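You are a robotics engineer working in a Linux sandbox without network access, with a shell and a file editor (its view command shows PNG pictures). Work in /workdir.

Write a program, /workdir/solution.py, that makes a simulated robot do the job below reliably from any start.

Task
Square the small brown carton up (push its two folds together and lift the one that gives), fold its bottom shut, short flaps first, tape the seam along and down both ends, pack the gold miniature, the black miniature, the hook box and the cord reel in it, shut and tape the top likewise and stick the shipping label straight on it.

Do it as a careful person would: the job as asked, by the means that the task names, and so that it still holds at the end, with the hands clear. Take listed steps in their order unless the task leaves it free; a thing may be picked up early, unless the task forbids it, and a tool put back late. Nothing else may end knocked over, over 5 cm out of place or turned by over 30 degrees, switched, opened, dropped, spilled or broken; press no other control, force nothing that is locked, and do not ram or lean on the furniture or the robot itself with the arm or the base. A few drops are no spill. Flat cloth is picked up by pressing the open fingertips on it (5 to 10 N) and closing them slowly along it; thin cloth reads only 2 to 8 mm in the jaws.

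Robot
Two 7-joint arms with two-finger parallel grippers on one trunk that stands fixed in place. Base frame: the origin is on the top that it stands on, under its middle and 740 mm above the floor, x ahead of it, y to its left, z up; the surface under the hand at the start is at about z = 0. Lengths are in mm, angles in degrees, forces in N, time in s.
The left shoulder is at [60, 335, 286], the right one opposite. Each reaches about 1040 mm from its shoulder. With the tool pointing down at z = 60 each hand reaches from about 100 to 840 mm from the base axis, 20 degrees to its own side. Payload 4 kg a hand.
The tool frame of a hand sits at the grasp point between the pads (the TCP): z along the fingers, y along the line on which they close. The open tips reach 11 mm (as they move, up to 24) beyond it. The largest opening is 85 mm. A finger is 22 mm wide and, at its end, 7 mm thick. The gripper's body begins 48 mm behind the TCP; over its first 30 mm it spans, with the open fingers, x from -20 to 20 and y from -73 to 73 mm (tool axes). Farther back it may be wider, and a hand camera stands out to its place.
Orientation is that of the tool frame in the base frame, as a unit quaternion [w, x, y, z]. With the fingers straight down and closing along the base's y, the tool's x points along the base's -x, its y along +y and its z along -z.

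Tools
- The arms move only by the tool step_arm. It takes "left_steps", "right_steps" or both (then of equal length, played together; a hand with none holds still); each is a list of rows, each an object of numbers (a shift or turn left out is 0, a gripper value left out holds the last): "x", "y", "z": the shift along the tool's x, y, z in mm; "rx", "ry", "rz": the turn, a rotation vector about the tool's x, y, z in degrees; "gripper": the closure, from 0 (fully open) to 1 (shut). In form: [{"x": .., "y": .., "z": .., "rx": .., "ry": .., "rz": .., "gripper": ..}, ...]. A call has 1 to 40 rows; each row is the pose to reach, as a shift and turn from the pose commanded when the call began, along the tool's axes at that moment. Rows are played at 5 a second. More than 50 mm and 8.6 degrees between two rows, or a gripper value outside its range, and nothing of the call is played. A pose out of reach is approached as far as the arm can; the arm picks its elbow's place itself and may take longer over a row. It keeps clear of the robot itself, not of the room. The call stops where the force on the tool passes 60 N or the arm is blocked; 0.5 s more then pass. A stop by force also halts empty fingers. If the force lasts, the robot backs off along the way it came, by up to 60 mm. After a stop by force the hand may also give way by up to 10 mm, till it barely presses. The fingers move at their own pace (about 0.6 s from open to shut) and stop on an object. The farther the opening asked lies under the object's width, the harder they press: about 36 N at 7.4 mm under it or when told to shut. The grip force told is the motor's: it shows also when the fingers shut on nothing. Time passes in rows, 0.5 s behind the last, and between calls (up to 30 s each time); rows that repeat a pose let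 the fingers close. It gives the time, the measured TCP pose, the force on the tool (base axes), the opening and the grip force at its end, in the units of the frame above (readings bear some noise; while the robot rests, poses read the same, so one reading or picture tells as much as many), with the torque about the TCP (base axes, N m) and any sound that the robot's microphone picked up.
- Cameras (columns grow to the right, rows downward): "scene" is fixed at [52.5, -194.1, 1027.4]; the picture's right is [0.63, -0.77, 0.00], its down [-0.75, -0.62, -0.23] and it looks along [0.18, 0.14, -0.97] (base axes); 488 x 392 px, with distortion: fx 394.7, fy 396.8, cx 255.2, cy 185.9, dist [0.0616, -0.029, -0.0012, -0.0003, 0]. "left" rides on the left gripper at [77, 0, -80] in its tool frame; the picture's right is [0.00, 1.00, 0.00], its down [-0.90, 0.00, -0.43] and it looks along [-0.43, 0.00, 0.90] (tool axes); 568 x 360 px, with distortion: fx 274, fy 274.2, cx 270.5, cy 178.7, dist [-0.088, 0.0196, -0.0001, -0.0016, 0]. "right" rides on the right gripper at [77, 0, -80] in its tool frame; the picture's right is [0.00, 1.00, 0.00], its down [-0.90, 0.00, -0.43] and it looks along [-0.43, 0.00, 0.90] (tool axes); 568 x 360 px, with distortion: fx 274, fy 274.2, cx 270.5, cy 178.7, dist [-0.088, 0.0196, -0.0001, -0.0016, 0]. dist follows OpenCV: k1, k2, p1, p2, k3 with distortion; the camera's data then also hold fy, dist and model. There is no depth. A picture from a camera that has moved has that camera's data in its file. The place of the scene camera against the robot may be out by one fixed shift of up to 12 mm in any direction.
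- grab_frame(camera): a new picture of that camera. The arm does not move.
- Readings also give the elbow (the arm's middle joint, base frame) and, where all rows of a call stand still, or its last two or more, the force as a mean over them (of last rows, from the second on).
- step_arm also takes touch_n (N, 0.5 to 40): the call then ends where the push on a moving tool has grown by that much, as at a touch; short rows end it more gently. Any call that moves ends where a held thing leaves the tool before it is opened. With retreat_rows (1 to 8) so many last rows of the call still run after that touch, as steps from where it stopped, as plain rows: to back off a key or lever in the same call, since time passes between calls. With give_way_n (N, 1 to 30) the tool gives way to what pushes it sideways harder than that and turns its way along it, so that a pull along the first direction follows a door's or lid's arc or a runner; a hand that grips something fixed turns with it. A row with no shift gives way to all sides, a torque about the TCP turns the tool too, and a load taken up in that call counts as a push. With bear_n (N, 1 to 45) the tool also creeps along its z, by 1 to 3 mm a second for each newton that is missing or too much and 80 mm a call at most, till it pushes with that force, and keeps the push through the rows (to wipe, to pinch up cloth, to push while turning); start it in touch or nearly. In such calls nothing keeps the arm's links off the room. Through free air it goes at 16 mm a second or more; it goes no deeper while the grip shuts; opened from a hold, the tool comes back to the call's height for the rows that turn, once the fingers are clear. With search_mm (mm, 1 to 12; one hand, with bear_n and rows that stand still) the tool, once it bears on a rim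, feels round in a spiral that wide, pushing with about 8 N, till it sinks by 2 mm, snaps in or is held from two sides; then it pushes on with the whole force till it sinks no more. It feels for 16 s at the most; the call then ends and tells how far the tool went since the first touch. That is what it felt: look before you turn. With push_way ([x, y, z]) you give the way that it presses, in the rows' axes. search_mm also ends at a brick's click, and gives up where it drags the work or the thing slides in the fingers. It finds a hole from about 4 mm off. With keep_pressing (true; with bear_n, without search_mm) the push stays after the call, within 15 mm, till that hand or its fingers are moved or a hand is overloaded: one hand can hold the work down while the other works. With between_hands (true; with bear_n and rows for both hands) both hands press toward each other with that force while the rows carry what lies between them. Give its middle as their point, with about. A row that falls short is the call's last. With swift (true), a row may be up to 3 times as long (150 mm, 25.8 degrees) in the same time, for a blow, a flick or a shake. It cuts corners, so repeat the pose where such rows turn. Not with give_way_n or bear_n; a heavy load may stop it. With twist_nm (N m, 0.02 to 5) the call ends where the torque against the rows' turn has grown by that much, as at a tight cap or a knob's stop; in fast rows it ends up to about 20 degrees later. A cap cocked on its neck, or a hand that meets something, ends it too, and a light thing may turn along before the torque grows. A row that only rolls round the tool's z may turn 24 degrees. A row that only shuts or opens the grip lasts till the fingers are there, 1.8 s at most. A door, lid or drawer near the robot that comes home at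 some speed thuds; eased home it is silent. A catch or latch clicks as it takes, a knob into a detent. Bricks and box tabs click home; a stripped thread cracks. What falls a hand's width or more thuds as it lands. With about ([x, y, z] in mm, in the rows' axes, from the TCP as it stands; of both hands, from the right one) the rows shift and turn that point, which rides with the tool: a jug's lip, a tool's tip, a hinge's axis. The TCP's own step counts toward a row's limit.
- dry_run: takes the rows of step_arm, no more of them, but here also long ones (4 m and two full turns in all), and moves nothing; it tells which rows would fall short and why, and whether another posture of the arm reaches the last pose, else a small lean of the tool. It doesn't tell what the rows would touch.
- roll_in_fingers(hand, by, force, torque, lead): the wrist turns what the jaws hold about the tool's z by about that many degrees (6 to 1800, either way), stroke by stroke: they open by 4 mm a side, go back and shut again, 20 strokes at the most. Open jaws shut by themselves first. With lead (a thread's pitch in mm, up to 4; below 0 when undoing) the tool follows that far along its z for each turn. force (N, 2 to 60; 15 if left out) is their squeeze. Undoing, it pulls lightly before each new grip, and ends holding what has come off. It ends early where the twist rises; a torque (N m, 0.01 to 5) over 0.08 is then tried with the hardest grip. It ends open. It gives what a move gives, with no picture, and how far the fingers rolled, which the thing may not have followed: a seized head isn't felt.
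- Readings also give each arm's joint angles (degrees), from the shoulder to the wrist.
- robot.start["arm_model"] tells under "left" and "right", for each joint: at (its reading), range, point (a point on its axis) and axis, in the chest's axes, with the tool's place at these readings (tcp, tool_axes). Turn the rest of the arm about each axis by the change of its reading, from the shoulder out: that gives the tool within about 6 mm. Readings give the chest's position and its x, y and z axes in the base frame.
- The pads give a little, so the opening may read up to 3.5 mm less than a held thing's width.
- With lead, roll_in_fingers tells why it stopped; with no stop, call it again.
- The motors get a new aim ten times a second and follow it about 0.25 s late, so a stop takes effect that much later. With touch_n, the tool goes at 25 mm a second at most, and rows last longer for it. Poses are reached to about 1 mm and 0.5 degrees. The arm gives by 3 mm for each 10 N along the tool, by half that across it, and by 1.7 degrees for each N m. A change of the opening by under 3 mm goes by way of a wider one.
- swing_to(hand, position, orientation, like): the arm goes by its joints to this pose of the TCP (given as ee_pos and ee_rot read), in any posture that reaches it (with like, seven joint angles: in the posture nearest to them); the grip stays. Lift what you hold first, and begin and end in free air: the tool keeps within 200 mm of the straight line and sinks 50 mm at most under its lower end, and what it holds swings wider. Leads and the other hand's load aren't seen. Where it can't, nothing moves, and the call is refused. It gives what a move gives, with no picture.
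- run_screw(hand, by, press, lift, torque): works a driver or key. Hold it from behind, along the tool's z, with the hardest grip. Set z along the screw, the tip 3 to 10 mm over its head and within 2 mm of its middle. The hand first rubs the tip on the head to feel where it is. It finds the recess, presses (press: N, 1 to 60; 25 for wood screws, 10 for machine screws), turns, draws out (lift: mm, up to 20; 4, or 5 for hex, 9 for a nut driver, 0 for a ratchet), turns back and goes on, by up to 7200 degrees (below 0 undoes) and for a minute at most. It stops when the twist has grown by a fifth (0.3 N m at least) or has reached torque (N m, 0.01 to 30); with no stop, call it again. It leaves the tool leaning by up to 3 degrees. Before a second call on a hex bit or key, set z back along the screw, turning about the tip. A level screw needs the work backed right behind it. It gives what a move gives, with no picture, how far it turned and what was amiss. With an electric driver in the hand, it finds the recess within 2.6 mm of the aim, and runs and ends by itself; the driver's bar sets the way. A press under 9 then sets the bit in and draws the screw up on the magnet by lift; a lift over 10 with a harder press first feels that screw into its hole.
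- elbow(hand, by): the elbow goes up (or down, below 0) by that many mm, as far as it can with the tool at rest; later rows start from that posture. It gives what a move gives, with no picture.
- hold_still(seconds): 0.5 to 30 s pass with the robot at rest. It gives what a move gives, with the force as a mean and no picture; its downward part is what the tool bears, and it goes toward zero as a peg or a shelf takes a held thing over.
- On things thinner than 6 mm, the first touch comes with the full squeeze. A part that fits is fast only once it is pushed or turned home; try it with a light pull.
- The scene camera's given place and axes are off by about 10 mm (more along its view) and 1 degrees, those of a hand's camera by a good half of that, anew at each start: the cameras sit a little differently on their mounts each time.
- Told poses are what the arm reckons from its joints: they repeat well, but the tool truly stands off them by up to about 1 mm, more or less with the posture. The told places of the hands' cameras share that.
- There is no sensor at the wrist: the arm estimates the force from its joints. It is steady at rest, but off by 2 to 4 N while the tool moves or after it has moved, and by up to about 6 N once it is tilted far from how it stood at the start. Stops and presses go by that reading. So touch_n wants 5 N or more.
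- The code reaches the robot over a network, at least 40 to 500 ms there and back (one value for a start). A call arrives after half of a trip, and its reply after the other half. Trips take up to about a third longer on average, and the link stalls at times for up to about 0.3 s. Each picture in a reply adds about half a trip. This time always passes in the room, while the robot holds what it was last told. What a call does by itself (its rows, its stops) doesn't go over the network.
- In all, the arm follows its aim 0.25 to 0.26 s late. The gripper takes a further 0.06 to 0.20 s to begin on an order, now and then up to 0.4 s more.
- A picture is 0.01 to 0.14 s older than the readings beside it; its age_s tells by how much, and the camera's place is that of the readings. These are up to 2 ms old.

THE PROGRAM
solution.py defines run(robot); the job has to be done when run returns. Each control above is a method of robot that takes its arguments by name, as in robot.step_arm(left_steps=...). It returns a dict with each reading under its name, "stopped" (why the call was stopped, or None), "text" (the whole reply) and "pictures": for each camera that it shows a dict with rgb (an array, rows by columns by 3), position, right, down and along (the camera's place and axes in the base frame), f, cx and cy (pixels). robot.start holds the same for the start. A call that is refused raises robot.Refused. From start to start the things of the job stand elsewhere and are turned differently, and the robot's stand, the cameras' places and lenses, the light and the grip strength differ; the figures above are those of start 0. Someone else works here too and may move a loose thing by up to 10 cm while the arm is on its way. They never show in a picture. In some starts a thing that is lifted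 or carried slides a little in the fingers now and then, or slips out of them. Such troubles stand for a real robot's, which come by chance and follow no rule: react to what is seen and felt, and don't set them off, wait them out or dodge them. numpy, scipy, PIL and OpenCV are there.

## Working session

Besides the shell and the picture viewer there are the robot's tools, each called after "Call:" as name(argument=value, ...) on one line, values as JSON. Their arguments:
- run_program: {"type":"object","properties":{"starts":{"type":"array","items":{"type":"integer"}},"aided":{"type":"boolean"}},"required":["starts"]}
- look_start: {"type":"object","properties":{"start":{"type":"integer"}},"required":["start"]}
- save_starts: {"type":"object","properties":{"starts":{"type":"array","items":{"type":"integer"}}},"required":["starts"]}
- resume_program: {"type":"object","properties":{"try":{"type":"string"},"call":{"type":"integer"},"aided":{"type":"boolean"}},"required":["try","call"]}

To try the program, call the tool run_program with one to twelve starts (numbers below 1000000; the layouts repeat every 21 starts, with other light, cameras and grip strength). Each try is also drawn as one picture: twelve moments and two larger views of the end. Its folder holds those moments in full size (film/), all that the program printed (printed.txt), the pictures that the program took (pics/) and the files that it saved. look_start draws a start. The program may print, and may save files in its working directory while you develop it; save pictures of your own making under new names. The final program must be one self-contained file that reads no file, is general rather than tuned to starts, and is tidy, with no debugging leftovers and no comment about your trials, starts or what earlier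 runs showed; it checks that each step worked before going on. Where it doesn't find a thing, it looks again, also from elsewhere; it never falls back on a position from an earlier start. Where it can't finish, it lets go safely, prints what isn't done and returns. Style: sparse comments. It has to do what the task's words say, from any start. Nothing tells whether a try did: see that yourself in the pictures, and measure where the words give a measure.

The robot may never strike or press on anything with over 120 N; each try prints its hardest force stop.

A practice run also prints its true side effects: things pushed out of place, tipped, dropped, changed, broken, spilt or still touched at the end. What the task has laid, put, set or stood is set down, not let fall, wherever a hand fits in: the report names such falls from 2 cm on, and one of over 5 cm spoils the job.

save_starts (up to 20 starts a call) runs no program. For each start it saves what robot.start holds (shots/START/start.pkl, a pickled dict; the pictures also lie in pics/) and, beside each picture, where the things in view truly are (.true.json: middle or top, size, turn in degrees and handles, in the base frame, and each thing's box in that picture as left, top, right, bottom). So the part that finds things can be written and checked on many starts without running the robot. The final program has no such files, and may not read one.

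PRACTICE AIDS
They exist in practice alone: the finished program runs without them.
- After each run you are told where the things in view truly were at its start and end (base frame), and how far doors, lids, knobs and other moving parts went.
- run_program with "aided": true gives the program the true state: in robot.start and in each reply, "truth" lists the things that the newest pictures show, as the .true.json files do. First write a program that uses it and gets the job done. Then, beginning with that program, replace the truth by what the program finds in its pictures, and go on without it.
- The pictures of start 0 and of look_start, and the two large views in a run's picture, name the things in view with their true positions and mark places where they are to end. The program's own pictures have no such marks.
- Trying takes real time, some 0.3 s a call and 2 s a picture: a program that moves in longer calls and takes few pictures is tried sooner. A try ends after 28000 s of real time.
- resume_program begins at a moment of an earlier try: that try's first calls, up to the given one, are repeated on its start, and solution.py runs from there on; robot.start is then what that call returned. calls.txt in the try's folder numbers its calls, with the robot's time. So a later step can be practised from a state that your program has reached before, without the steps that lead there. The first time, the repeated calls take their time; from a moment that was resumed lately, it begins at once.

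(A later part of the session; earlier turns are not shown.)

```bash
cd /workdir; cat src/p1.py src/p2.py
```

```text
# ---------------------------------------------------------------- pictures

BENCH = -55, 395  # the near edge (x) and the left edge (y) of the bench


class View:
    """A picture of a hand camera. mount holds the camera's true turn and shift against its told place."""

    def __init__(self, picture, mount):
        self.rgb = np.asarray(picture['rgb'], np.uint8)
        self.K = np.array([[picture['f'], 0, picture['cx']], [0, picture.get('fy', picture['f']), picture['cy']], [0, 0, 1]])
        self.dist = V(*picture.get('dist', [0] * 5))
        self.told = V(*picture['position']), np.column_stack([picture[k] for k in ('right', 'down', 'along')])
        self.mount = mount
        self.hidden = np.zeros(self.rgb.shape[:2], np.uint8)
        self.maps = {}

    def logs(self):
        return np.log(cv2.GaussianBlur(np.float32(self.rgb), (0, 0), .8) + 4)

    def sort_colours(self, table):
        """table: the log colour of the table top as this camera sees it."""
        L = self.logs() - np.float32(table)
        red, light, blue = L[..., 0] - L[..., 1], L[..., 1], L[..., 2] - L[..., 1]
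        green = (red < .085) & (red > -.15) & (blue > -.2) & (blue < .085)
        if green.mean() > .05:
            light = light - np.median(light[green])
        glare = (light > .4) & (red > .04)
        self.tint = red, blue
        self.maps = {name: np.float32(m) for name, m in dict(
            table=green,
            solid=~green,
            card=(red > .17) & (red < .8) & (blue < -.03),
            yellow=(blue < -.56) & (red < .62) | glare & (blue < .03) & (red < .3) & (light > .42),
            dark=(light < -.08) & (red > .05) & (red < .3) & (blue > -.06) & (blue < .3),
            blue=blue > .3,
            white=(light > .25) & (blue > 0) & (red > .04) & (red < .25),
            red=(red > .72) & (blue > -.33)).items()}

    def sample(self, image, pixels, outside=0):
        at = np.float32(pixels).reshape(pixels.shape[0], -1, 2)
        return cv2.remap(image, at, None, cv2.INTER_LINEAR, borderValue=outside)

    def unseen(self, pixels):
        return self.sample(np.float32(self.hidden), pixels, 1) > .01

    def pose(self):
        p, R = self.told
        return p + R @ self.mount[3:], R @ rmat(self.mount[:3])

    def pixels(self, P):
        p, R = self.pose()
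        Q = (P - p) @ R
        x, y = (Q[..., i] / np.maximum(Q[..., 2], 1) for i in (0, 1))
        k1, k2, p1, p2, k3 = self.dist
        r = np.minimum(x * x + y * y, 2.2)
        s = 1 + r * (k1 + r * (k2 + r * k3))
        return np.stack([self.K[0, 0] * (x * s + 2 * p1 * x * y + p2 * (r + 2 * x * x)) + self.K[0, 2],
                         self.K[1, 1] * (y * s + p1 * (r + 2 * y * y) + 2 * p2 * x * y) + self.K[1, 2]], -1)

    def own_rays(self, pixels):
        xy = cv2.undistortPoints(np.float64(pixels).reshape(-1, 1, 2), self.K, self.dist)[:, 0]
        return unit(np.c_[xy, np.ones(len(xy))])

    def hide(self, balls):
        p, R = self.pose()
        for ball in balls:
            d = ball[:3] - p
            if d @ R[:, 2] > ball[3] + 5:
                A = frame(d, R[:, 0] + 1e-3)
                r = ball[3] / np.sqrt(max(1 - (ball[3] / np.linalg.norm(d)) ** 2, .1))
                t = np.linspace(0, 2 * np.pi, 12, endpoint=False)[:, None]
                rim = self.pixels(ball[:3] + r * (np.cos(t) * A[:, 0] + np.sin(t) * A[:, 1]))
                cv2.fillConvexPoly(self.hidden, cv2.convexHull(np.clip(rim, -3000, 3000).astype(np.int32)), 1)


def calibrate(views, mounts):
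    """Finds the cameras' mounts from features that several views share; returns where the features are."""
    sift = cv2.SIFT_create(contrastThreshold=.012)
    found = []
    for v in views:
        grey = cv2.cvtColor(v.rgb, cv2.COLOR_RGB2GRAY)
        keys, marks = sift.detectAndCompute(cv2.normalize(grey, None, 0, 255, cv2.NORM_MINMAX), 1 - v.hidden)
        # OpenCV's SIFT reports its points a quarter of a pixel too far right and down.
        found.append((v.own_rays(np.array([k.pt for k in keys]) - .25), marks))
    tracks = {}
    for i, j in combinations(range(len(views)), 2):
        (pi, Ri), (pj, Rj) = views[i].pose(), views[j].pose()
        a, b = found[i][0] @ Ri.T, found[j][0] @ Rj.T
        near = np.abs(unit(np.cross(a, pj - pi)) @ b.T) < .06
        cost = np.sqrt(np.maximum((found[i][1] ** 2).sum(1)[:, None] + (found[j][1] ** 2).sum(1) - 2 * found[i][1] @ found[j][1].T, 0))
        cost[~near] = 1e4
        two = np.partition(cost, 1, axis=1)
        for m, n in enumerate(cost.argmin(1)):
            if two[m, 0] < min(.7 * two[m, 1], 230) and cost[:, n].argmin() == m:
                track = tracks.setdefault((i, m), {(i, m)}) | tracks.setdefault((j, n), {(j, n)})
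                tracks.update(dict.fromkeys(track, track))
    tracks = sorted({tuple(sorted(t)) for t in tracks.values() if len({i for i, _ in t}) == len(t)})
    track, view = np.array([(k, i) for k, t in enumerate(tracks) for i, _ in t]).T
    rays = np.array([found[i][0][m] for t in tracks for i, m in t])
    prior = np.tile([.5, .5, .5, 4, 4, 4], len(mounts))
    points = np.zeros((len(tracks), 3))

    def misses(x):
        for k, mount in enumerate(mounts):
            mount[:] = x[6 * k:6 * k + 6]
        p, R = (np.array(a)[view] for a in zip(*[v.pose() for v in views]))
        d = np.einsum('nij,nj->ni', R, rays)
        M = np.eye(3) - d[:, :, None] * d[:, None]
        A, B = np.tile(1e-9 * np.eye(3), (len(tracks), 1, 1)), np.zeros((len(tracks), 3, 1))
        np.add.at(A, track, M)
        np.add.at(B, track, M @ p[..., None])
        points[:] = np.linalg.solve(A, B)[:, :, 0]
        return 274 * (unit(points[track] - p) - d)

    x, good = np.zeros(len(prior)), np.ones(len(track), bool)
    for limit in (8, 2.5, 1.2, .9):
        bad = track[np.linalg.norm(misses(x), axis=1) > limit]
        good = ~np.isin(track, bad)
        x = least_squares(lambda x: np.r_[misses(x)[good].ravel(), .5 * x / prior], x, x_scale=prior,
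                          loss='soft_l1', f_scale=limit / 4, max_nfev=15).x
    misses(x)
    return points[np.unique(track[good])]


def table_colour(views):
    L = np.concatenate([v.logs()[v.hidden == 0][::7] for v in views])
    tint = L[:, [0, 2]] - L[:, 1:2]
    count, a, b = np.histogram2d(*tint.T, bins=(50, 60), range=((-.38, .12), (-.5, .1)))
    i, j = np.unravel_index(cv2.GaussianBlur(count, (0, 0), 2).argmax(), count.shape)
    return np.median(L[np.linalg.norm(tint - (a[i], b[j]), axis=1) < .06], axis=0)


def search(views, colour, size, z, centre, radius, yaws, against=None):
    """Places for a level rectangle of that colour at height z, the best first: middle, yaw and score (1 at most)."""
    step = 6. if max(size) > 200 else 3.
    n = int((radius + max(size) / 2 + 16) / step)
    u = np.arange(-n, n + 1) * step
    P = V(centre[0], centre[1], z) + u[:, None, None] * Y + u[None, :, None] * X
    on_bench = (P[..., 0] > BENCH[0]) & (P[..., 1] < BENCH[1])
    votes, count, rim = 0, 0, 0
    for v in views:
        pixels = v.pixels(P)
        seen = np.float32(~v.unseen(pixels) & on_bench)
        hit = v.sample(v.maps[colour], pixels)
        votes = votes + seen * (hit - (v.sample(v.maps[against], pixels) if against else 1 - hit))
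        rim, count = rim + seen * hit, count + seen
    votes, rim = (np.float32(m / np.maximum(count, min(len(views), 2) * .7)) for m in (votes, rim))
    inner, outer = (tuple(int(round((s + d) / step / 2 - .5)) * 2 + 1 for s in size[:2]) for d in (0, 8 * step))
    scores = []
    for yaw in yaws:
        M = cv2.getRotationMatrix2D((n, n), float(yaw), 1)
        a, b = (cv2.warpAffine(m, M, m.shape) for m in (votes, rim))
        ring = (cv2.blur(b, outer) * np.prod(outer) - cv2.blur(b, inner) * np.prod(inner)) / (np.prod(outer) - np.prod(inner))
        scores.append(cv2.warpAffine(np.float32(cv2.blur(a, inner) - .7 * ring), M, a.shape, flags=cv2.WARP_INVERSE_MAP))
    best, turn = np.where(np.hypot(u[:, None], u) <= radius, np.max(scores, 0), -9), np.argmax(scores, 0)
    places = []
    while len(places) < 4 and best.max() > -.5:
        at = np.unravel_index(best.argmax(), best.shape)
        places.append((ground(P[at]), yaws[turn[at]], best[at]))
        best[np.linalg.norm(P - P[at], axis=2) < .45 * max(size[:2])] = -9
    return places


def oblong(length, width, x=0., y=0.):
    return np.array([(1, -1), (1, 1), (-1, 1), (-1, -1)]) * (length / 2, width / 2) + (x, y)


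def circle(radius, x=0., y=0.):
    t = np.linspace(0, 2 * np.pi, 24, endpoint=False)
    return radius * 1.005 * np.c_[np.cos(t), np.sin(t)] + (x, y)


def contour(plan, low, high, eye, edges):
    """Points and directions along the outline of a prism seen from eye, all in the prism's frame."""
    A, B = plan, np.roll(plan, -1, 0)
    facing = (B - A)[:, 1] * (eye[0] - A[:, 0]) - (B - A)[:, 0] * (eye[1] - A[:, 1]) > 0
    lines = [(V(*a, low if f else high), V(*b, low if f else high)) for a, b, f in zip(A, B, facing)
             if ('foot' if f else 'top') in edges]
    if high - low > 20 and 'side' in edges:
        lines += [(V(*a, low), V(*a, high)) for a, f, g in zip(A, facing, np.roll(facing, 1)) if f != g]
    points = [(a + (b - a) * t, unit(b - a)) for a, b in lines
              for t in np.linspace(0, 1, int(np.clip(np.linalg.norm(b - a) / 4, 1, 30)) + 2)[1:-1]]
    return np.array(points).reshape(-1, 2, 3).transpose(1, 0, 2)


def find_edges(view, colour, against, P, D, middle, span):
    """For outline points P with directions D: where the picture has the edge, its normal, whether found and seen."""
    at = view.pixels(P)
    normal = unit((view.pixels(P + D) - at) @ np.array([[0, 1], [-1, 0]]) + 1e-9)
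    normal *= np.sign(((at - view.pixels(middle)) * normal).sum(1))[:, None]
    s = np.arange(-span - 5, span + 5.1, .5)
    pixels = at[:, None] + s[:, None] * normal[:, None]
    inside = view.sample(view.maps[colour], pixels)
    outside = view.sample(view.maps[against], pixels) if against else 1 - inside
    unseen = view.unseen(pixels)
    inside, outside = (cv2.blur(m * ~unseen, (5, 1)) for m in (inside, outside))
    rgb = view.sample(np.float32(view.rgb), pixels)
    slope = np.linalg.norm(np.roll(rgb, 1, 1) - np.roll(rgb, -1, 1), axis=2)
    step = (np.roll(inside, 5, 1) * np.roll(outside, -5, 1))[:, 10:-10]
    k = (step * (1 + np.sqrt(slope[:, 10:-10])) * (1 - .3 * np.abs(s[10:-10]) / span)).argmax(1)
    rows = np.arange(len(P))[:, None]
    window = k[:, None] + 10 + np.arange(-3, 4)
    weight = slope[rows, window] ** 2 + 1e-6
    offset = (weight * s[window]).sum(1) / weight.sum(1)
    seen = ~unseen[:, len(s) // 2 - 6:len(s) // 2 + 7].any(1)
    return at + offset[:, None] * normal, normal, seen & (step[rows[:, 0], k] > .55), seen


def fit(views, parts, c, yaw, spans=(10, 5, 3), edges=('top', 'foot', 'side')):
    """Fits prisms (plan, low, high, colour, background) to the views: place, yaw and the share of the outline found."""
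    x = V(c[0], c[1], yaw)
    for span in spans:
        found, total = [], 0
        c, R = ground(x), rot(Z, x[2])
        for v, (plan, low, high, colour, against) in product(views, parts):
            P, D = contour(plan, low, high, R.T @ (v.pose()[0] - c), edges)
            if len(P):
                middle = c + R @ V(*plan.mean(0), (low + high) / 2)
                at, normal, ok, seen = find_edges(v, colour, against, c + P @ R.T, D @ R.T, middle, span)
                found.append((v, P[ok], at[ok], normal[ok]))
                total += seen.sum()
        if sum(len(f[1]) for f in found) < 12:
            return c, x[2], 0.

        def misses(y):
            return np.concatenate([((v.pixels(ground(y) + P @ rot(Z, y[2]).T) - at) * normal).sum(1) for v, P, at, normal in found])

        x0 = x
        x = least_squares(lambda y: np.r_[misses(y), .05 * (y - x0)], x, loss='cauchy', f_scale=span / 4).x
    return ground(x), x[2], (np.abs(misses(x)) < 1.5).sum() / total


# ---------------------------------------------------------------- the things

FLAT, TUBE = (293, 406, 12), (197, 228, 291)
WALLS, FLAP = 105, 94
LABEL, LABEL_Z = (114, 91, 1), 75
BOARD = (130, 270, 11)
HUB, ROLLER = V(36, 9, 24), V(141.5, -50.5, 0)
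GUN_Z = 29
ITEMS = {'gold miniature': ('yellow', (105, 24, 80)), 'black miniature': ('dark', (105, 24, 80)),
         'hook box': ('yellow', (70, 45, 26)), 'cord reel': ('blue', (52, 52, 37))}


def best_fit(views, parts, places, least, edges=('top', 'foot', 'side')):
    fits = [fit(views, parts, c, yaw, edges=edges) + (score,) for c, yaw, score in places]
    fits = [f for f in fits if f[2] >= least]
    return max(fits, key=lambda f: f[2] + f[3]) if fits else None


def find_flat(views, near, radius):
    places = search(views, 'card', FLAT, 9, near, radius, range(-88, 90, 4), 'table')[:2]
    found = best_fit(views, [(oblong(*FLAT[:2]), 0, FLAT[2], 'card', 'table')], places, .35)
    return found and Block(found[0], wrap(found[1], 180), FLAT)


def find_label(views, near, radius):
    places = search(views, 'white', LABEL, LABEL_Z, near, radius, range(-90, 90, 5), 'table')
    found = best_fit(views, [(oblong(*LABEL[:2]), LABEL_Z, LABEL_Z, 'white', None)], places, .7)
    return found and Block(ground(found[0], LABEL_Z), wrap(found[1], 180), LABEL)


def find_gun(views, near, radius):
    top = GUN_Z + HUB[2]
    places = []
    for hub, _, score in search(views, 'red', (58, 58), top, near, radius + 40, [0, 45])[:2]:
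        for handle, _, more in search(views, 'red', (120, 20), GUN_Z + 14, hub, 150, range(0, 180, 4)):
            if abs(np.linalg.norm(hub - handle) - 128) < 25:
                yaw = heading(hub - handle) - 11.7
                places.append((hub - rot(Z, yaw) @ ground(HUB), yaw, score + more))
    parts = [(circle(37, *HUB[:2]), top, top, 'red', None), (oblong(124, 20.5, -90, -17), GUN_Z - 14, GUN_Z + 14, 'red', None)]
    found = best_fit(views, parts, places, .55)
    return found and Block(found[0], wrap(found[1]), (307, 125, 58))


def find_board(views, near, radius):
    places = search(views, 'card', BOARD, BOARD[2], near, radius, range(0, 180, 4), 'table')[:2]
    found = best_fit(views, [(oblong(*BOARD[:2]), 0, BOARD[2], 'card', 'table')], places, .35)
    return found and Block(found[0], found[1], BOARD)


def find_leaflet(points):
    """The leaflet, which leans back by 30 degrees, as a stack of blocks, from the features on its front."""
    P = points[(points[:, 0] > 400) & (points[:, 2] > 12) & (points[:, 2] < 265)]
    foot = P[:, 0] - .577 * P[:, 2]
    tries = [(np.abs(foot - x - k * P[:, 1]) < 6, x, k) for x in range(380, 600, 4) for k in np.arange(-.4, .4, .02)]
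    on, x, k = max(tries, key=lambda t: t[0].sum())
    if on.sum() < 25:
        return None
    k, x = np.polyfit(P[on, 1], foot[on], 1)
    ends = np.percentile(P[on, 1], [1, 99])
    front = Block((x + k * ends.mean(), ends.mean(), 0), -np.degrees(np.arctan(k)), (0, 0, 0))
    length = max(440, 820 - np.ptp(ends))
    return [front.part(96 + 13 * n, 0, (192 - 26 * n, length, 45), 45 * n) for n in range(6)]


def find_item(views, name, near, radius, others, lies):
    """lies: pairs of a size, as the thing may lie, and the height of what it may lie on."""
    colour, results = ITEMS[name][0], []
    for size, z in lies:
        upright_reel = name == 'cord reel' and size[2] < 40
        places = search(views, colour, (46, 46) if upright_reel else size, z + size[2], near, radius,
                        [0, 45] if upright_reel else range(0, 180, 6))
        places = [p for p in places if all(b.distance(ground(p[0], z + size[2] / 2)) > 8 for b in others)]
        part = (circle(26), z + 37, z + 37) if upright_reel else (oblong(*size[:2]), z, z + size[2])
        found = best_fit(views, [part + (colour, None)], places, .3)
        if found:
            results.append((found[2] + found[3], Block(ground(found[0], z), found[1], size)))
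    return max(results, key=lambda r: r[0])[1] if results else None


def find_box(views, guess, height, edges, radius):
    """The standing carton near where it should be, from the outline of its lowest height mm."""
    parts = [(oblong(*TUBE[:2]), 0, height, 'solid', 'table')]
    shifts = np.linspace(-radius, radius, int(radius / 20) + 2)
    fits = [fit(views, parts, guess.at(x, y), guess.yaw, (14, 7, 3), edges) for x, y in [(0, 0)] + list(product(shifts, shifts))]
    c, yaw, share = max(fits, key=lambda f: f[2])
    return Block(c, yaw, guess.size) if share >= .4 else None


def tape_on_end(views, box, side):
    """How much more orange the upper middle of an end wall is than the card beside it."""
    x, z = np.meshgrid([-10, 0, 10, -60, -45, 45, 60], box.size[2] - np.arange(10, 33, 4))
    P = box.c + np.stack([x, 0 * x + side * TUBE[1] / 2, z], -1) @ box.R.T
    view = max(views, key=lambda v: side * unit(v.pose()[0] - P[0, 0]) @ box.R[:, 1])
    red, blue = (view.sample(tint, view.pixels(P)) for tint in view.tint)
    orange = red - blue
    return np.median(orange[:, :3], 1) - np.median(orange[:, 3:], 1)


def hub_in_hand(view, tool, on_gun):
    """Shift (x, y, z) and pitch of the tape gun against the way in which it should lie in the hand."""
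    G = tool[1] @ on_gun[1].T
    rim = np.c_[circle(37, *HUB[:2]), np.full(24, HUB[2])]

    def moved(P, x):
        return tool[0] + ((P - on_gun[0]) @ rot(Y, x[3]).T + x[:3]) @ G.T

    x = np.zeros(4)
    for span in (30, 12, 5, 3):
        P = moved(rim, x)
        at, normal, ok, seen = find_edges(view, 'red', None, P, unit(np.roll(P, 1, 0) - np.roll(P, -1, 0)), P.mean(0), span)
        if ok.sum() < 8:
            return None
        x = least_squares(lambda y: np.r_[((view.pixels(moved(rim, y)) - at) * normal).sum(1)[ok], .05 * y], x, loss='cauchy', f_scale=span / 4).x
    return x
```

```bash
cd /workdir; cat src/p3.py src/p4.py
```

```text
# ---------------------------------------------------------------- moving and looking

MAST = np.array([(0, 0, z, 52) for z in (10, 45)] + [(x, 0, 101, 26) for x in (50, 25, 0, -25, -50)]
                + [(-.2 * z, 0, 110 + z, 20) for z in range(0, 700, 25)])
BRACKET = Block((14, 0, 92), 0, (120, 48, 19))
COLUMNS = {h: np.array([(60, 330 * SIDE[h], z, 48) for z in range(65, 300, 28)]) for h in HANDS}
ROOM = [BRACKET, Block((300, -800, 0), 0, (2000, 200, 2000)), Block((850, 0, 0), 0, (200, 2000, 2000)),
        Block((750, 500, 600), 0, (320, 800, 600))]
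NOTHING = np.zeros((0, 4))


def other(hand):
    return HANDS[hand == 'left']


def ball_gap(A, B):
    return (np.linalg.norm(A[:, None, :3] - B[:, :3], axis=2) - A[:, 3:] - B[:, 3]).min()


def block_gap(balls, block):
    return (block.distance(balls[:, :3]) - balls[:, 3]).min()


class Rig:
    """The robot, what it was last told, what it carries and what stands round it."""

    def __init__(self, robot):
        self.robot, self.last = robot, robot.start
        self.aim = {h: self.pose(h) for h in HANDS}
        self.load = {h: NOTHING for h in HANDS}
        self.mounts = {h: np.zeros(6) for h in HANDS}
        self.table, self.things = {}, {}
        self.random = np.random.default_rng(0)

    def pose(self, hand):
        w, x, y, z = self.last[hand + '_ee_rot']
        return V(*self.last[hand + '_ee_pos']), Rotation.from_quat([x, y, z, w]).as_matrix()

    def joints(self, hand):
        return V(*self.last[hand + '_joint angles'])

    def width(self, hand):
        return self.last[hand + '_grip_width']

    def give(self, hand, point=(0, 0, 0)):
        """How far a point of the tool is pushed from where it was told to be."""
        (p, R), (p0, R0) = self.pose(hand), self.aim[hand]
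        return p - p0 + (R - R0) @ point

    def balls(self, hand, q=None):
        q = self.joints(hand) if q is None else q
        return np.vstack([placed(self.load[hand], *forward(hand, q)[:2]), arm_balls(hand, q, self.width(hand))])

    def gaps(self, hand, q, rest):
        """Clearances of the arm at q, each less its safety margin; rest: the balls of the other arm."""
        A = self.balls(hand, q)
        blocks = ROOM + [b for thing in self.things.values() for b in thing]
        return np.array([ball_gap(A, rest) - 50, ball_gap(A[:-14], np.vstack([A[-7:], COLUMNS[hand]])) - 35,
                         ball_gap(A, np.vstack([MAST, COLUMNS[other(hand)]])) - 35, (A[:, 2] - A[:, 3]).min() - 30]
                        + [block_gap(A, b) - 25 for b in blocks])

    def clearance(self, hand, q):
        return self.gaps(hand, q, self.balls(other(hand))).min()

    def move(self, left=None, right=None, v=40, w=7.5, hold=0, within=None, **options):
        """Goes straight through poses (place, axes[, opening]), by v mm and w degrees a row at most.

        Returns False if a touch that was asked for ended the move."""
        ways = {h: way if isinstance(way, list) else [way] for h, way in zip(HANDS, (left, right)) if way is not None}
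        if within:
            ways = {h: [within.put(pose) for pose in way] for h, way in ways.items()}
        rows = [{h: self.aim[h] for h in ways}]
        for k in range(max(map(len, ways.values()))):
            begin, end = rows[-1], {h: way[min(k, len(way) - 1)] for h, way in ways.items()}
            n = int(max(max(np.linalg.norm(end[h][0] - begin[h][0]) / v,
                            np.linalg.norm(rvec(begin[h][1].T @ end[h][1])) / w) for h in ways) - 1e-6) + 1
            rows += [{h: (begin[h][0] + (end[h][0] - begin[h][0]) * i / n, slerp(begin[h][1], end[h][1], i / n)) + end[h][2:]
                      for h in ways} for i in range(1, n + 1)]
        rows = rows[1:] + rows[-1:] * hold
        while rows:
            steps = {h + '_steps': [self.row(h, row[h]) for row in rows[:40]] for h in ways}
            try:
                self.last = self.robot.step_arm(**steps, **options)
            except self.robot.Refused as refusal:
                raise Trouble(f'a move was refused: {refusal}')
            stopped = self.last['stopped']
            self.aim.update({h: self.pose(h) if stopped else rows[:40][-1][h][:2] for h in ways})
            if not stopped:
                rows = rows[40:]
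            elif self.let_go(stopped):
                rest = rows[max(int(stopped.split()[2]) - 1, 0):]
                return self.move(**{h: [row[h] for row in rest] for h in ways}, v=48, w=8.4, **options)
            elif 'touch_n' in options:
                return False
            else:
                raise Trouble(f'the arm was stopped {stopped}')
            for h in ways:
                if np.linalg.norm(self.give(h)) > 25:
                    self.aim[h] = self.pose(h)
                    raise Trouble(f'the {h} hand fell short')
        return True

    def both(self, pairs, **options):
        return self.move(*map(list, zip(*pairs)), **options)

    def go(self, hand, way, **options):
        return self.move(**{hand: way}, **options)

    def grip(self, hand, width):
        self.go(hand, self.aim[hand] + (width,), hold=2)
        return self.width(hand)

    def row(self, hand, pose):
        p, R = self.aim[hand]
        row = dict(zip(('x', 'y', 'z', 'rx', 'ry', 'rz'), np.r_[R.T @ (pose[0] - p), rvec(R.T @ pose[1])].tolist()))
        if len(pose) > 2:
            row['gripper'] = float(np.clip(1 - pose[2] / 85, 0, 1))
        return row

    def let_go(self, stopped):
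        """Whether a stop only tells that the fingers came off something that they weren't carrying."""
        if 'held thing left' not in stopped:
            return False
        for hand in HANDS:
            if len(self.load[hand]) and other(hand) + ' hand' not in stopped:
                raise Slipped(f'the load slipped out of the {hand} hand')
        return True

    def swing(self, hand, q, pose=None):
        p, R = pose[:2] if pose else forward(hand, q)[:2]
        x, y, z, w = Rotation.from_matrix(R).as_quat().tolist()
        self.last = self.robot.swing_to(hand=hand, position=p.tolist(), orientation=[w, x, y, z], like=q.tolist())
        stopped = self.last['stopped']
        self.aim[hand] = self.pose(hand) if stopped else (p, R)
        if stopped and not self.let_go(stopped):
            raise Trouble(f'the arm was stopped {stopped}')
        if stopped:
            self.swing(hand, q, pose)

    def route(self, hand, goal, detour):
        """Joint angles to go through, clear of all that is known."""
        start, rest = self.joints(hand), self.balls(other(hand))
        need = np.minimum(0, np.minimum(self.gaps(hand, start, rest), self.gaps(hand, goal, rest)) - 3)

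        def free(q):
            return (LOW < q).all() and (q < HIGH).all() and (self.gaps(hand, q, rest) >= need).all()

        def joined(a, b):
            ks = np.linspace(0, 1, int(np.abs(b - a).max() / 3) + 2)[1:-1]
            return all(free(a + (b - a) * k) for k in self.random.permutation(ks))

        def cost(a, b):
            return np.linalg.norm((a - b) * (1, 1, .8, 1, .5, .5, .3))

        if not detour and joined(start, goal):
            return [goal]
        nodes = [start, goal]
        for q, by in product((start, goal), (70 * Z, 150 * Z, 250 * Z, V(90, 0, 90))):
            p, R = forward(hand, q)[:2]
            nodes.append(inverse(hand, p + by, R, q)[0])
        for spread in np.linspace(5, 35, 110):
            a, b = self.random.choice(10, 2, replace=False)
            nodes.append(nodes[a] + (nodes[b] - nodes[a]) * self.random.random() + self.random.normal(0, spread, 7))
        nodes = nodes[:2] + [q for q in nodes[2:] if free(q)]
        heap, done = [(0, 0, [0])], set()
        while heap:
            _, length, path = heappop(heap)
            if path[-1] in done or path == [0, 1] or path[1:] and not joined(nodes[path[-2]], nodes[path[-1]]):
                continue
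            if path[-1] == 1:
                return [nodes[k] for k in path[1:]]
            done.add(path[-1])
            for k in set(range(len(nodes))) - done:
                further = length + cost(nodes[path[-1]], nodes[k]) + 10
                heappush(heap, (further + cost(nodes[k], goal), further, path + [k]))

    def travel(self, hand, pose, swivel=0):
        """Goes to a pose through free air, ending in the arm's usual posture."""
        goal, margin = posture(hand, *pose[:2], swivel)
        if margin < 0:
            raise Trouble(f'a place is out of reach of the {hand} hand')
        for attempt in range(5):
            try:
                for q in self.route(hand, goal, attempt > 1) or ():
                    start = self.joints(hand)
                    n = int(np.abs(q - start)[:6].max() / (20 if attempt else 50)) + 1
                    for k in range(1, n + 1):
                        self.swing(hand, start + (q - start) * k / n, pose if q is goal and k == n else None)
                    if q is goal:
                        return
            except self.robot.Refused:
                pass
        raise Trouble(f'the {hand} arm found no way')

    def view(self, hand, picture):
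        view = View(picture, self.mounts[hand])
        fingers = placed(hand_balls(self.width(hand))[:19], *self.pose(hand))
        view.hide(np.vstack([fingers + (0, 0, 0, 4), self.balls(other(hand)) + (0, 0, 0, 8), MAST + (0, 0, 0, 4)]
                            + [c + (0, 0, 0, 7) for c in COLUMNS.values()]))
        if hand in self.table:
            view.sort_colours(self.table[hand])
        return view

    def look(self, hand):
        return self.view(hand, self.robot.grab_frame(camera=hand)['pictures'][hand])

    def look_from(self, hand, eyes, target, ups=(X, Y, -Y, -X)):
        """A view of target from the first of the eyes that the camera can get to, or None."""
        for eye in eyes:
            options = []
            for up in ups:
                if np.linalg.norm(np.cross(unit(target - eye), unit(up))) > .4:
                    pose = looking(eye, target, up)
                    q, margin = posture(hand, *pose)
                    if margin > 6 and self.clearance(hand, q) > -5:
                        options.append((np.linalg.norm((q - self.joints(hand)) * (1, 1, 1, 1, 1, 1, .5)), pose))
            if options:
                self.travel(hand, min(options, key=lambda o: o[0])[1])
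                return self.look(hand)


# ---------------------------------------------------------------- hand poses for the single steps

DOWN = frame(-Z, X)
PARK = {'left': (V(300, 470, 300), DOWN), 'right': (V(300, -400, 330), DOWN)}
SURVEY = {'left': [((400, 150, 400), (220, 170, 0), X), ((260, 190, 400), (260, 170, 0), X),
                   ((300, 230, 330), (480, -50, 80), Z), ((330, 200, 430), (330, 120, 0), V(.3, -1, 0)),
                   ((330, 100, 420), (330, 170, 0), V(-.3, -1, 0))],
          'right': [((330, -470, 380), (230, -470, 0), X), ((330, -130, 430), (180, -170, 0), X),
                    ((300, -420, 320), (470, -130, 80), Z), ((280, -300, 430), (300, -230, 0), V(.3, 1, 0)),
                    ((300, -100, 420), (300, -220, 0), V(-.3, 1, 0))]}
STOP, PIVOT, LIFT = frame(V(-.68, 0, -1), -Y), frame(V(-.56, .4, -.72), -Y), frame(V(0, -.3, -1), X)
ON_GUN = V(-52, -17, 0), frame(V(1, 0, -1), X)
FLOOR = 8
SLOTS = {'gold miniature': (19.5, -45, 90), 'black miniature': (-19.5, -45, 90),
         'hook box': (0, 55, -90), 'cord reel': (0, 55, -90)}


def at_folds(left, right):
    """Shut fingertips that far outside the two folds, in the flat carton's frame."""
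    return (touching(V(40, 205 + left, 4), frame(V(-.4, 0, -1), V(.8, -1, 0)), Y),
            (V(45, -216 - right, 6) - 24 * STOP[:, 2], STOP, 0))


def lifting(y, z):
    """The half-open left hand with the pad of its outer finger at y and the tip at z."""
    return V(20, y, z) - LIFT @ V(0, 22.5 * np.sign(LIFT[1, 1]), 21), LIFT, 45


def raising(angle, fold=205, z=3):
    """Both hands as the left fold is lifted by angle; past 80 degrees the right hand stays and the left goes over."""
    squeeze = np.interp(angle, [4, 10, 18, 33, 50, 70, 80], [9.2, 6.3, 4.2, 2.9, 1.7, .8, 0])
    k = np.interp(angle, [45, 80], [0, 1])
    t, pushed = np.radians(angle), np.radians(min(angle, 80))
    R = slerp(STOP, PIVOT, k)
    return (lifting(fold - squeeze + 220 * (np.cos(t) - np.cos(pushed)), z + 220 * np.sin(t) - np.interp(angle, [20, 70], [0, 3])),
            (V(45, -205 + squeeze + 220 * (1 - np.cos(pushed)), 6 + 8 * k) - R @ V(-11, 0, 24), R, 0))


def clamping(middle, angle, half):
    """Both hands on the tube's side walls as it turns upright: the left turns it, the right is a pivot."""
    Q = rot(Y, angle)
    P = middle + Q @ V(-12, 0, 52)
    return touching(P + half * Y, Q @ frame(-Y, Z + X), Y, 85), touching(P - half * Y, PIVOT, -Y)


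def on_flap(hinge, out, angle, R, radius, gap=0):
    """Shut fingertips on the outside of a flap that is folded in by angle."""
    c, s = np.cos(np.radians(angle)), np.sin(np.radians(angle))
    normal = c * out + s * Z
    return rolling(hinge + radius * (c * Z - s * out) + (2 + gap) * normal, R, normal)


def gun_at(y, z, steep):
    """The tape gun with its roller at y and z over the seam, and its handle ahead and raised by steep."""
    G = frame(X, V(0, np.cos(np.radians(steep)), -np.sin(np.radians(steep))))
    return V(0, y, z) - G @ ROLLER, G


def pinching(edge, width, pitch=50):
    """The left hand at the edge of a label that runs along x; its lower pad stays put as the fingers shut."""
    Q = rot(Y, pitch)
    R = frame(Q @ rot(Z, -42) @ X, -Q @ rot(Z, -42) @ Y)
    return edge + Q @ V(11, 0, width / 2) - 24 * R[:, 2], R, width


def gun_balls(p, R):
    """The tape gun as balls in the frame of a tool that has the pose p, R on it."""
    balls = np.array([(x, -17, 0, 18) for x in range(-140, -20, 24)] + [(*c, 0, 34) for c in circle(27, *HUB[:2])[::3]]
                     + [(x, y, z, 14) for x, y in ((100, -32), (125, -20), (140, -49)) for z in (-16, 16)], float)
    return np.c_[(balls[:, :3] - p) @ R, balls[:, 3]]


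def squaring_place(flat, things):
    """Where the flat carton can be pushed to so that it rises and turns clear of everything."""
    low = [b for name in ('feeder', 'tape gun', 'board', 'leaflet') for b in things[name] if b.c[2] < 20]
    high = [BRACKET, things['label'][0], Block((60, -330, 45), 45, (90, 90, 300))]
    all_things = [b for name, blocks in things.items() for b in blocks if name != 'carton']
    pairs = [at_folds(10, 0), clamping(V(0, 72, 113), 0, 125), clamping(V(0, 72, 146), 90, 115)] + [raising(a) for a in (0, 35, 50, 60, 70, 80)]
    hands = [placed(hand_balls(pose[2])[8:], *pose[:2]) for pair in pairs for pose in pair]
    pushers = [placed(hand_balls(0)[8:], *pose[:2]) for pose in at_folds(0, 0)]
    fixed = np.vstack(list(COLUMNS.values()))

    def room(at, balls):
        balls = placed(np.vstack(balls), at.c, at.R)
        return min([block_gap(balls, b) for b in all_things] + [ball_gap(balls, fixed) - 8])

    def worth(x):
        at = Block((x[0], x[1], 0), x[2], FLAT)
        zones = (at.part(0, 48, (293, 315, 230)), at.part(0, 62, (293, 285, 230)), at.part(0, 25, (293, 360, 230)))
        least = min([at.gap(b) for b in low] + [z.gap(b) for z, b in zip(zones, high)] + [room(at, hands)])
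        for k in (.3, .55, .8):
            on_way = Block(flat.c + (at.c - flat.c) * k, flat.yaw + (at.yaw - flat.yaw) * k, FLAT)
            least = min([least, room(on_way, pushers) + 4] + [on_way.gap(b) + 8 for b in low])
        return min(least, 14) - .02 * np.linalg.norm((x - (195, -162, -27)) * (1, 1, 4)), least

    random = np.random.default_rng(0)
    best = V(195, -162, -27)
    value = worth(best)
    for spread in np.geomspace(35, 1.5, 500):
        x = best + random.normal(0, spread, 3) * (1, 1, .3)
        if (new := worth(x)) > value:
            best, value = x, new
    return Block((best[0], best[1], 0), best[2], FLAT), value[1]


def packing_place(name, size, hold, packed):
    """A steady place in the carton's frame where the hand fits in, as near as may be to the thing's usual one."""
    walls = [Block((145 * s, 0, 0), 0, (100, 400, 200)) for s in (-1, 1)] + [Block((0, 160 * s, 0), 0, (400, 100, 200)) for s in (-1, 1)]
    usual = SLOTS[name]
    places = [usual] + list(product(range(-60, 61, 10), range(-75, 76, 10), (90, -90)))
    for x, y, yaw in sorted(places, key=lambda p: np.linalg.norm(np.subtract(p, usual) * (1, 1, .1))):
        under = [b for b in packed if b.gap(Block((x, y, 0), yaw, (size[0], size[1], 200))) < 3]
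        z = max([FLOOR] + [b.c[2] + b.size[2] for b in under])
        steady = not under or any(b.c[2] + b.size[2] == z and b.part(0, 0, b.size - (24, 24, 0)).distance(V(x, y, z)) < 1 for b in under)
        spot = Block((x, y, z), yaw, size)
        hand = placed(hand_balls(min(size[1] + 8, 85)), *spot.put((hold * Z, DOWN)))
        if (steady and z + size[2] < 94 and min(spot.gap(b) for b in walls) > 6
                and min(block_gap(hand, b) for b in walls + packed) > 1):
            return spot
    raise Trouble(f'there is no room for the {name}')


def ways_to_lie(name):
    a, b, c = ITEMS[name][1]
    return [(a, b, c), (a, c, b)] + ([] if name == 'cord reel' else [(max(b, c), min(b, c), a)])
```

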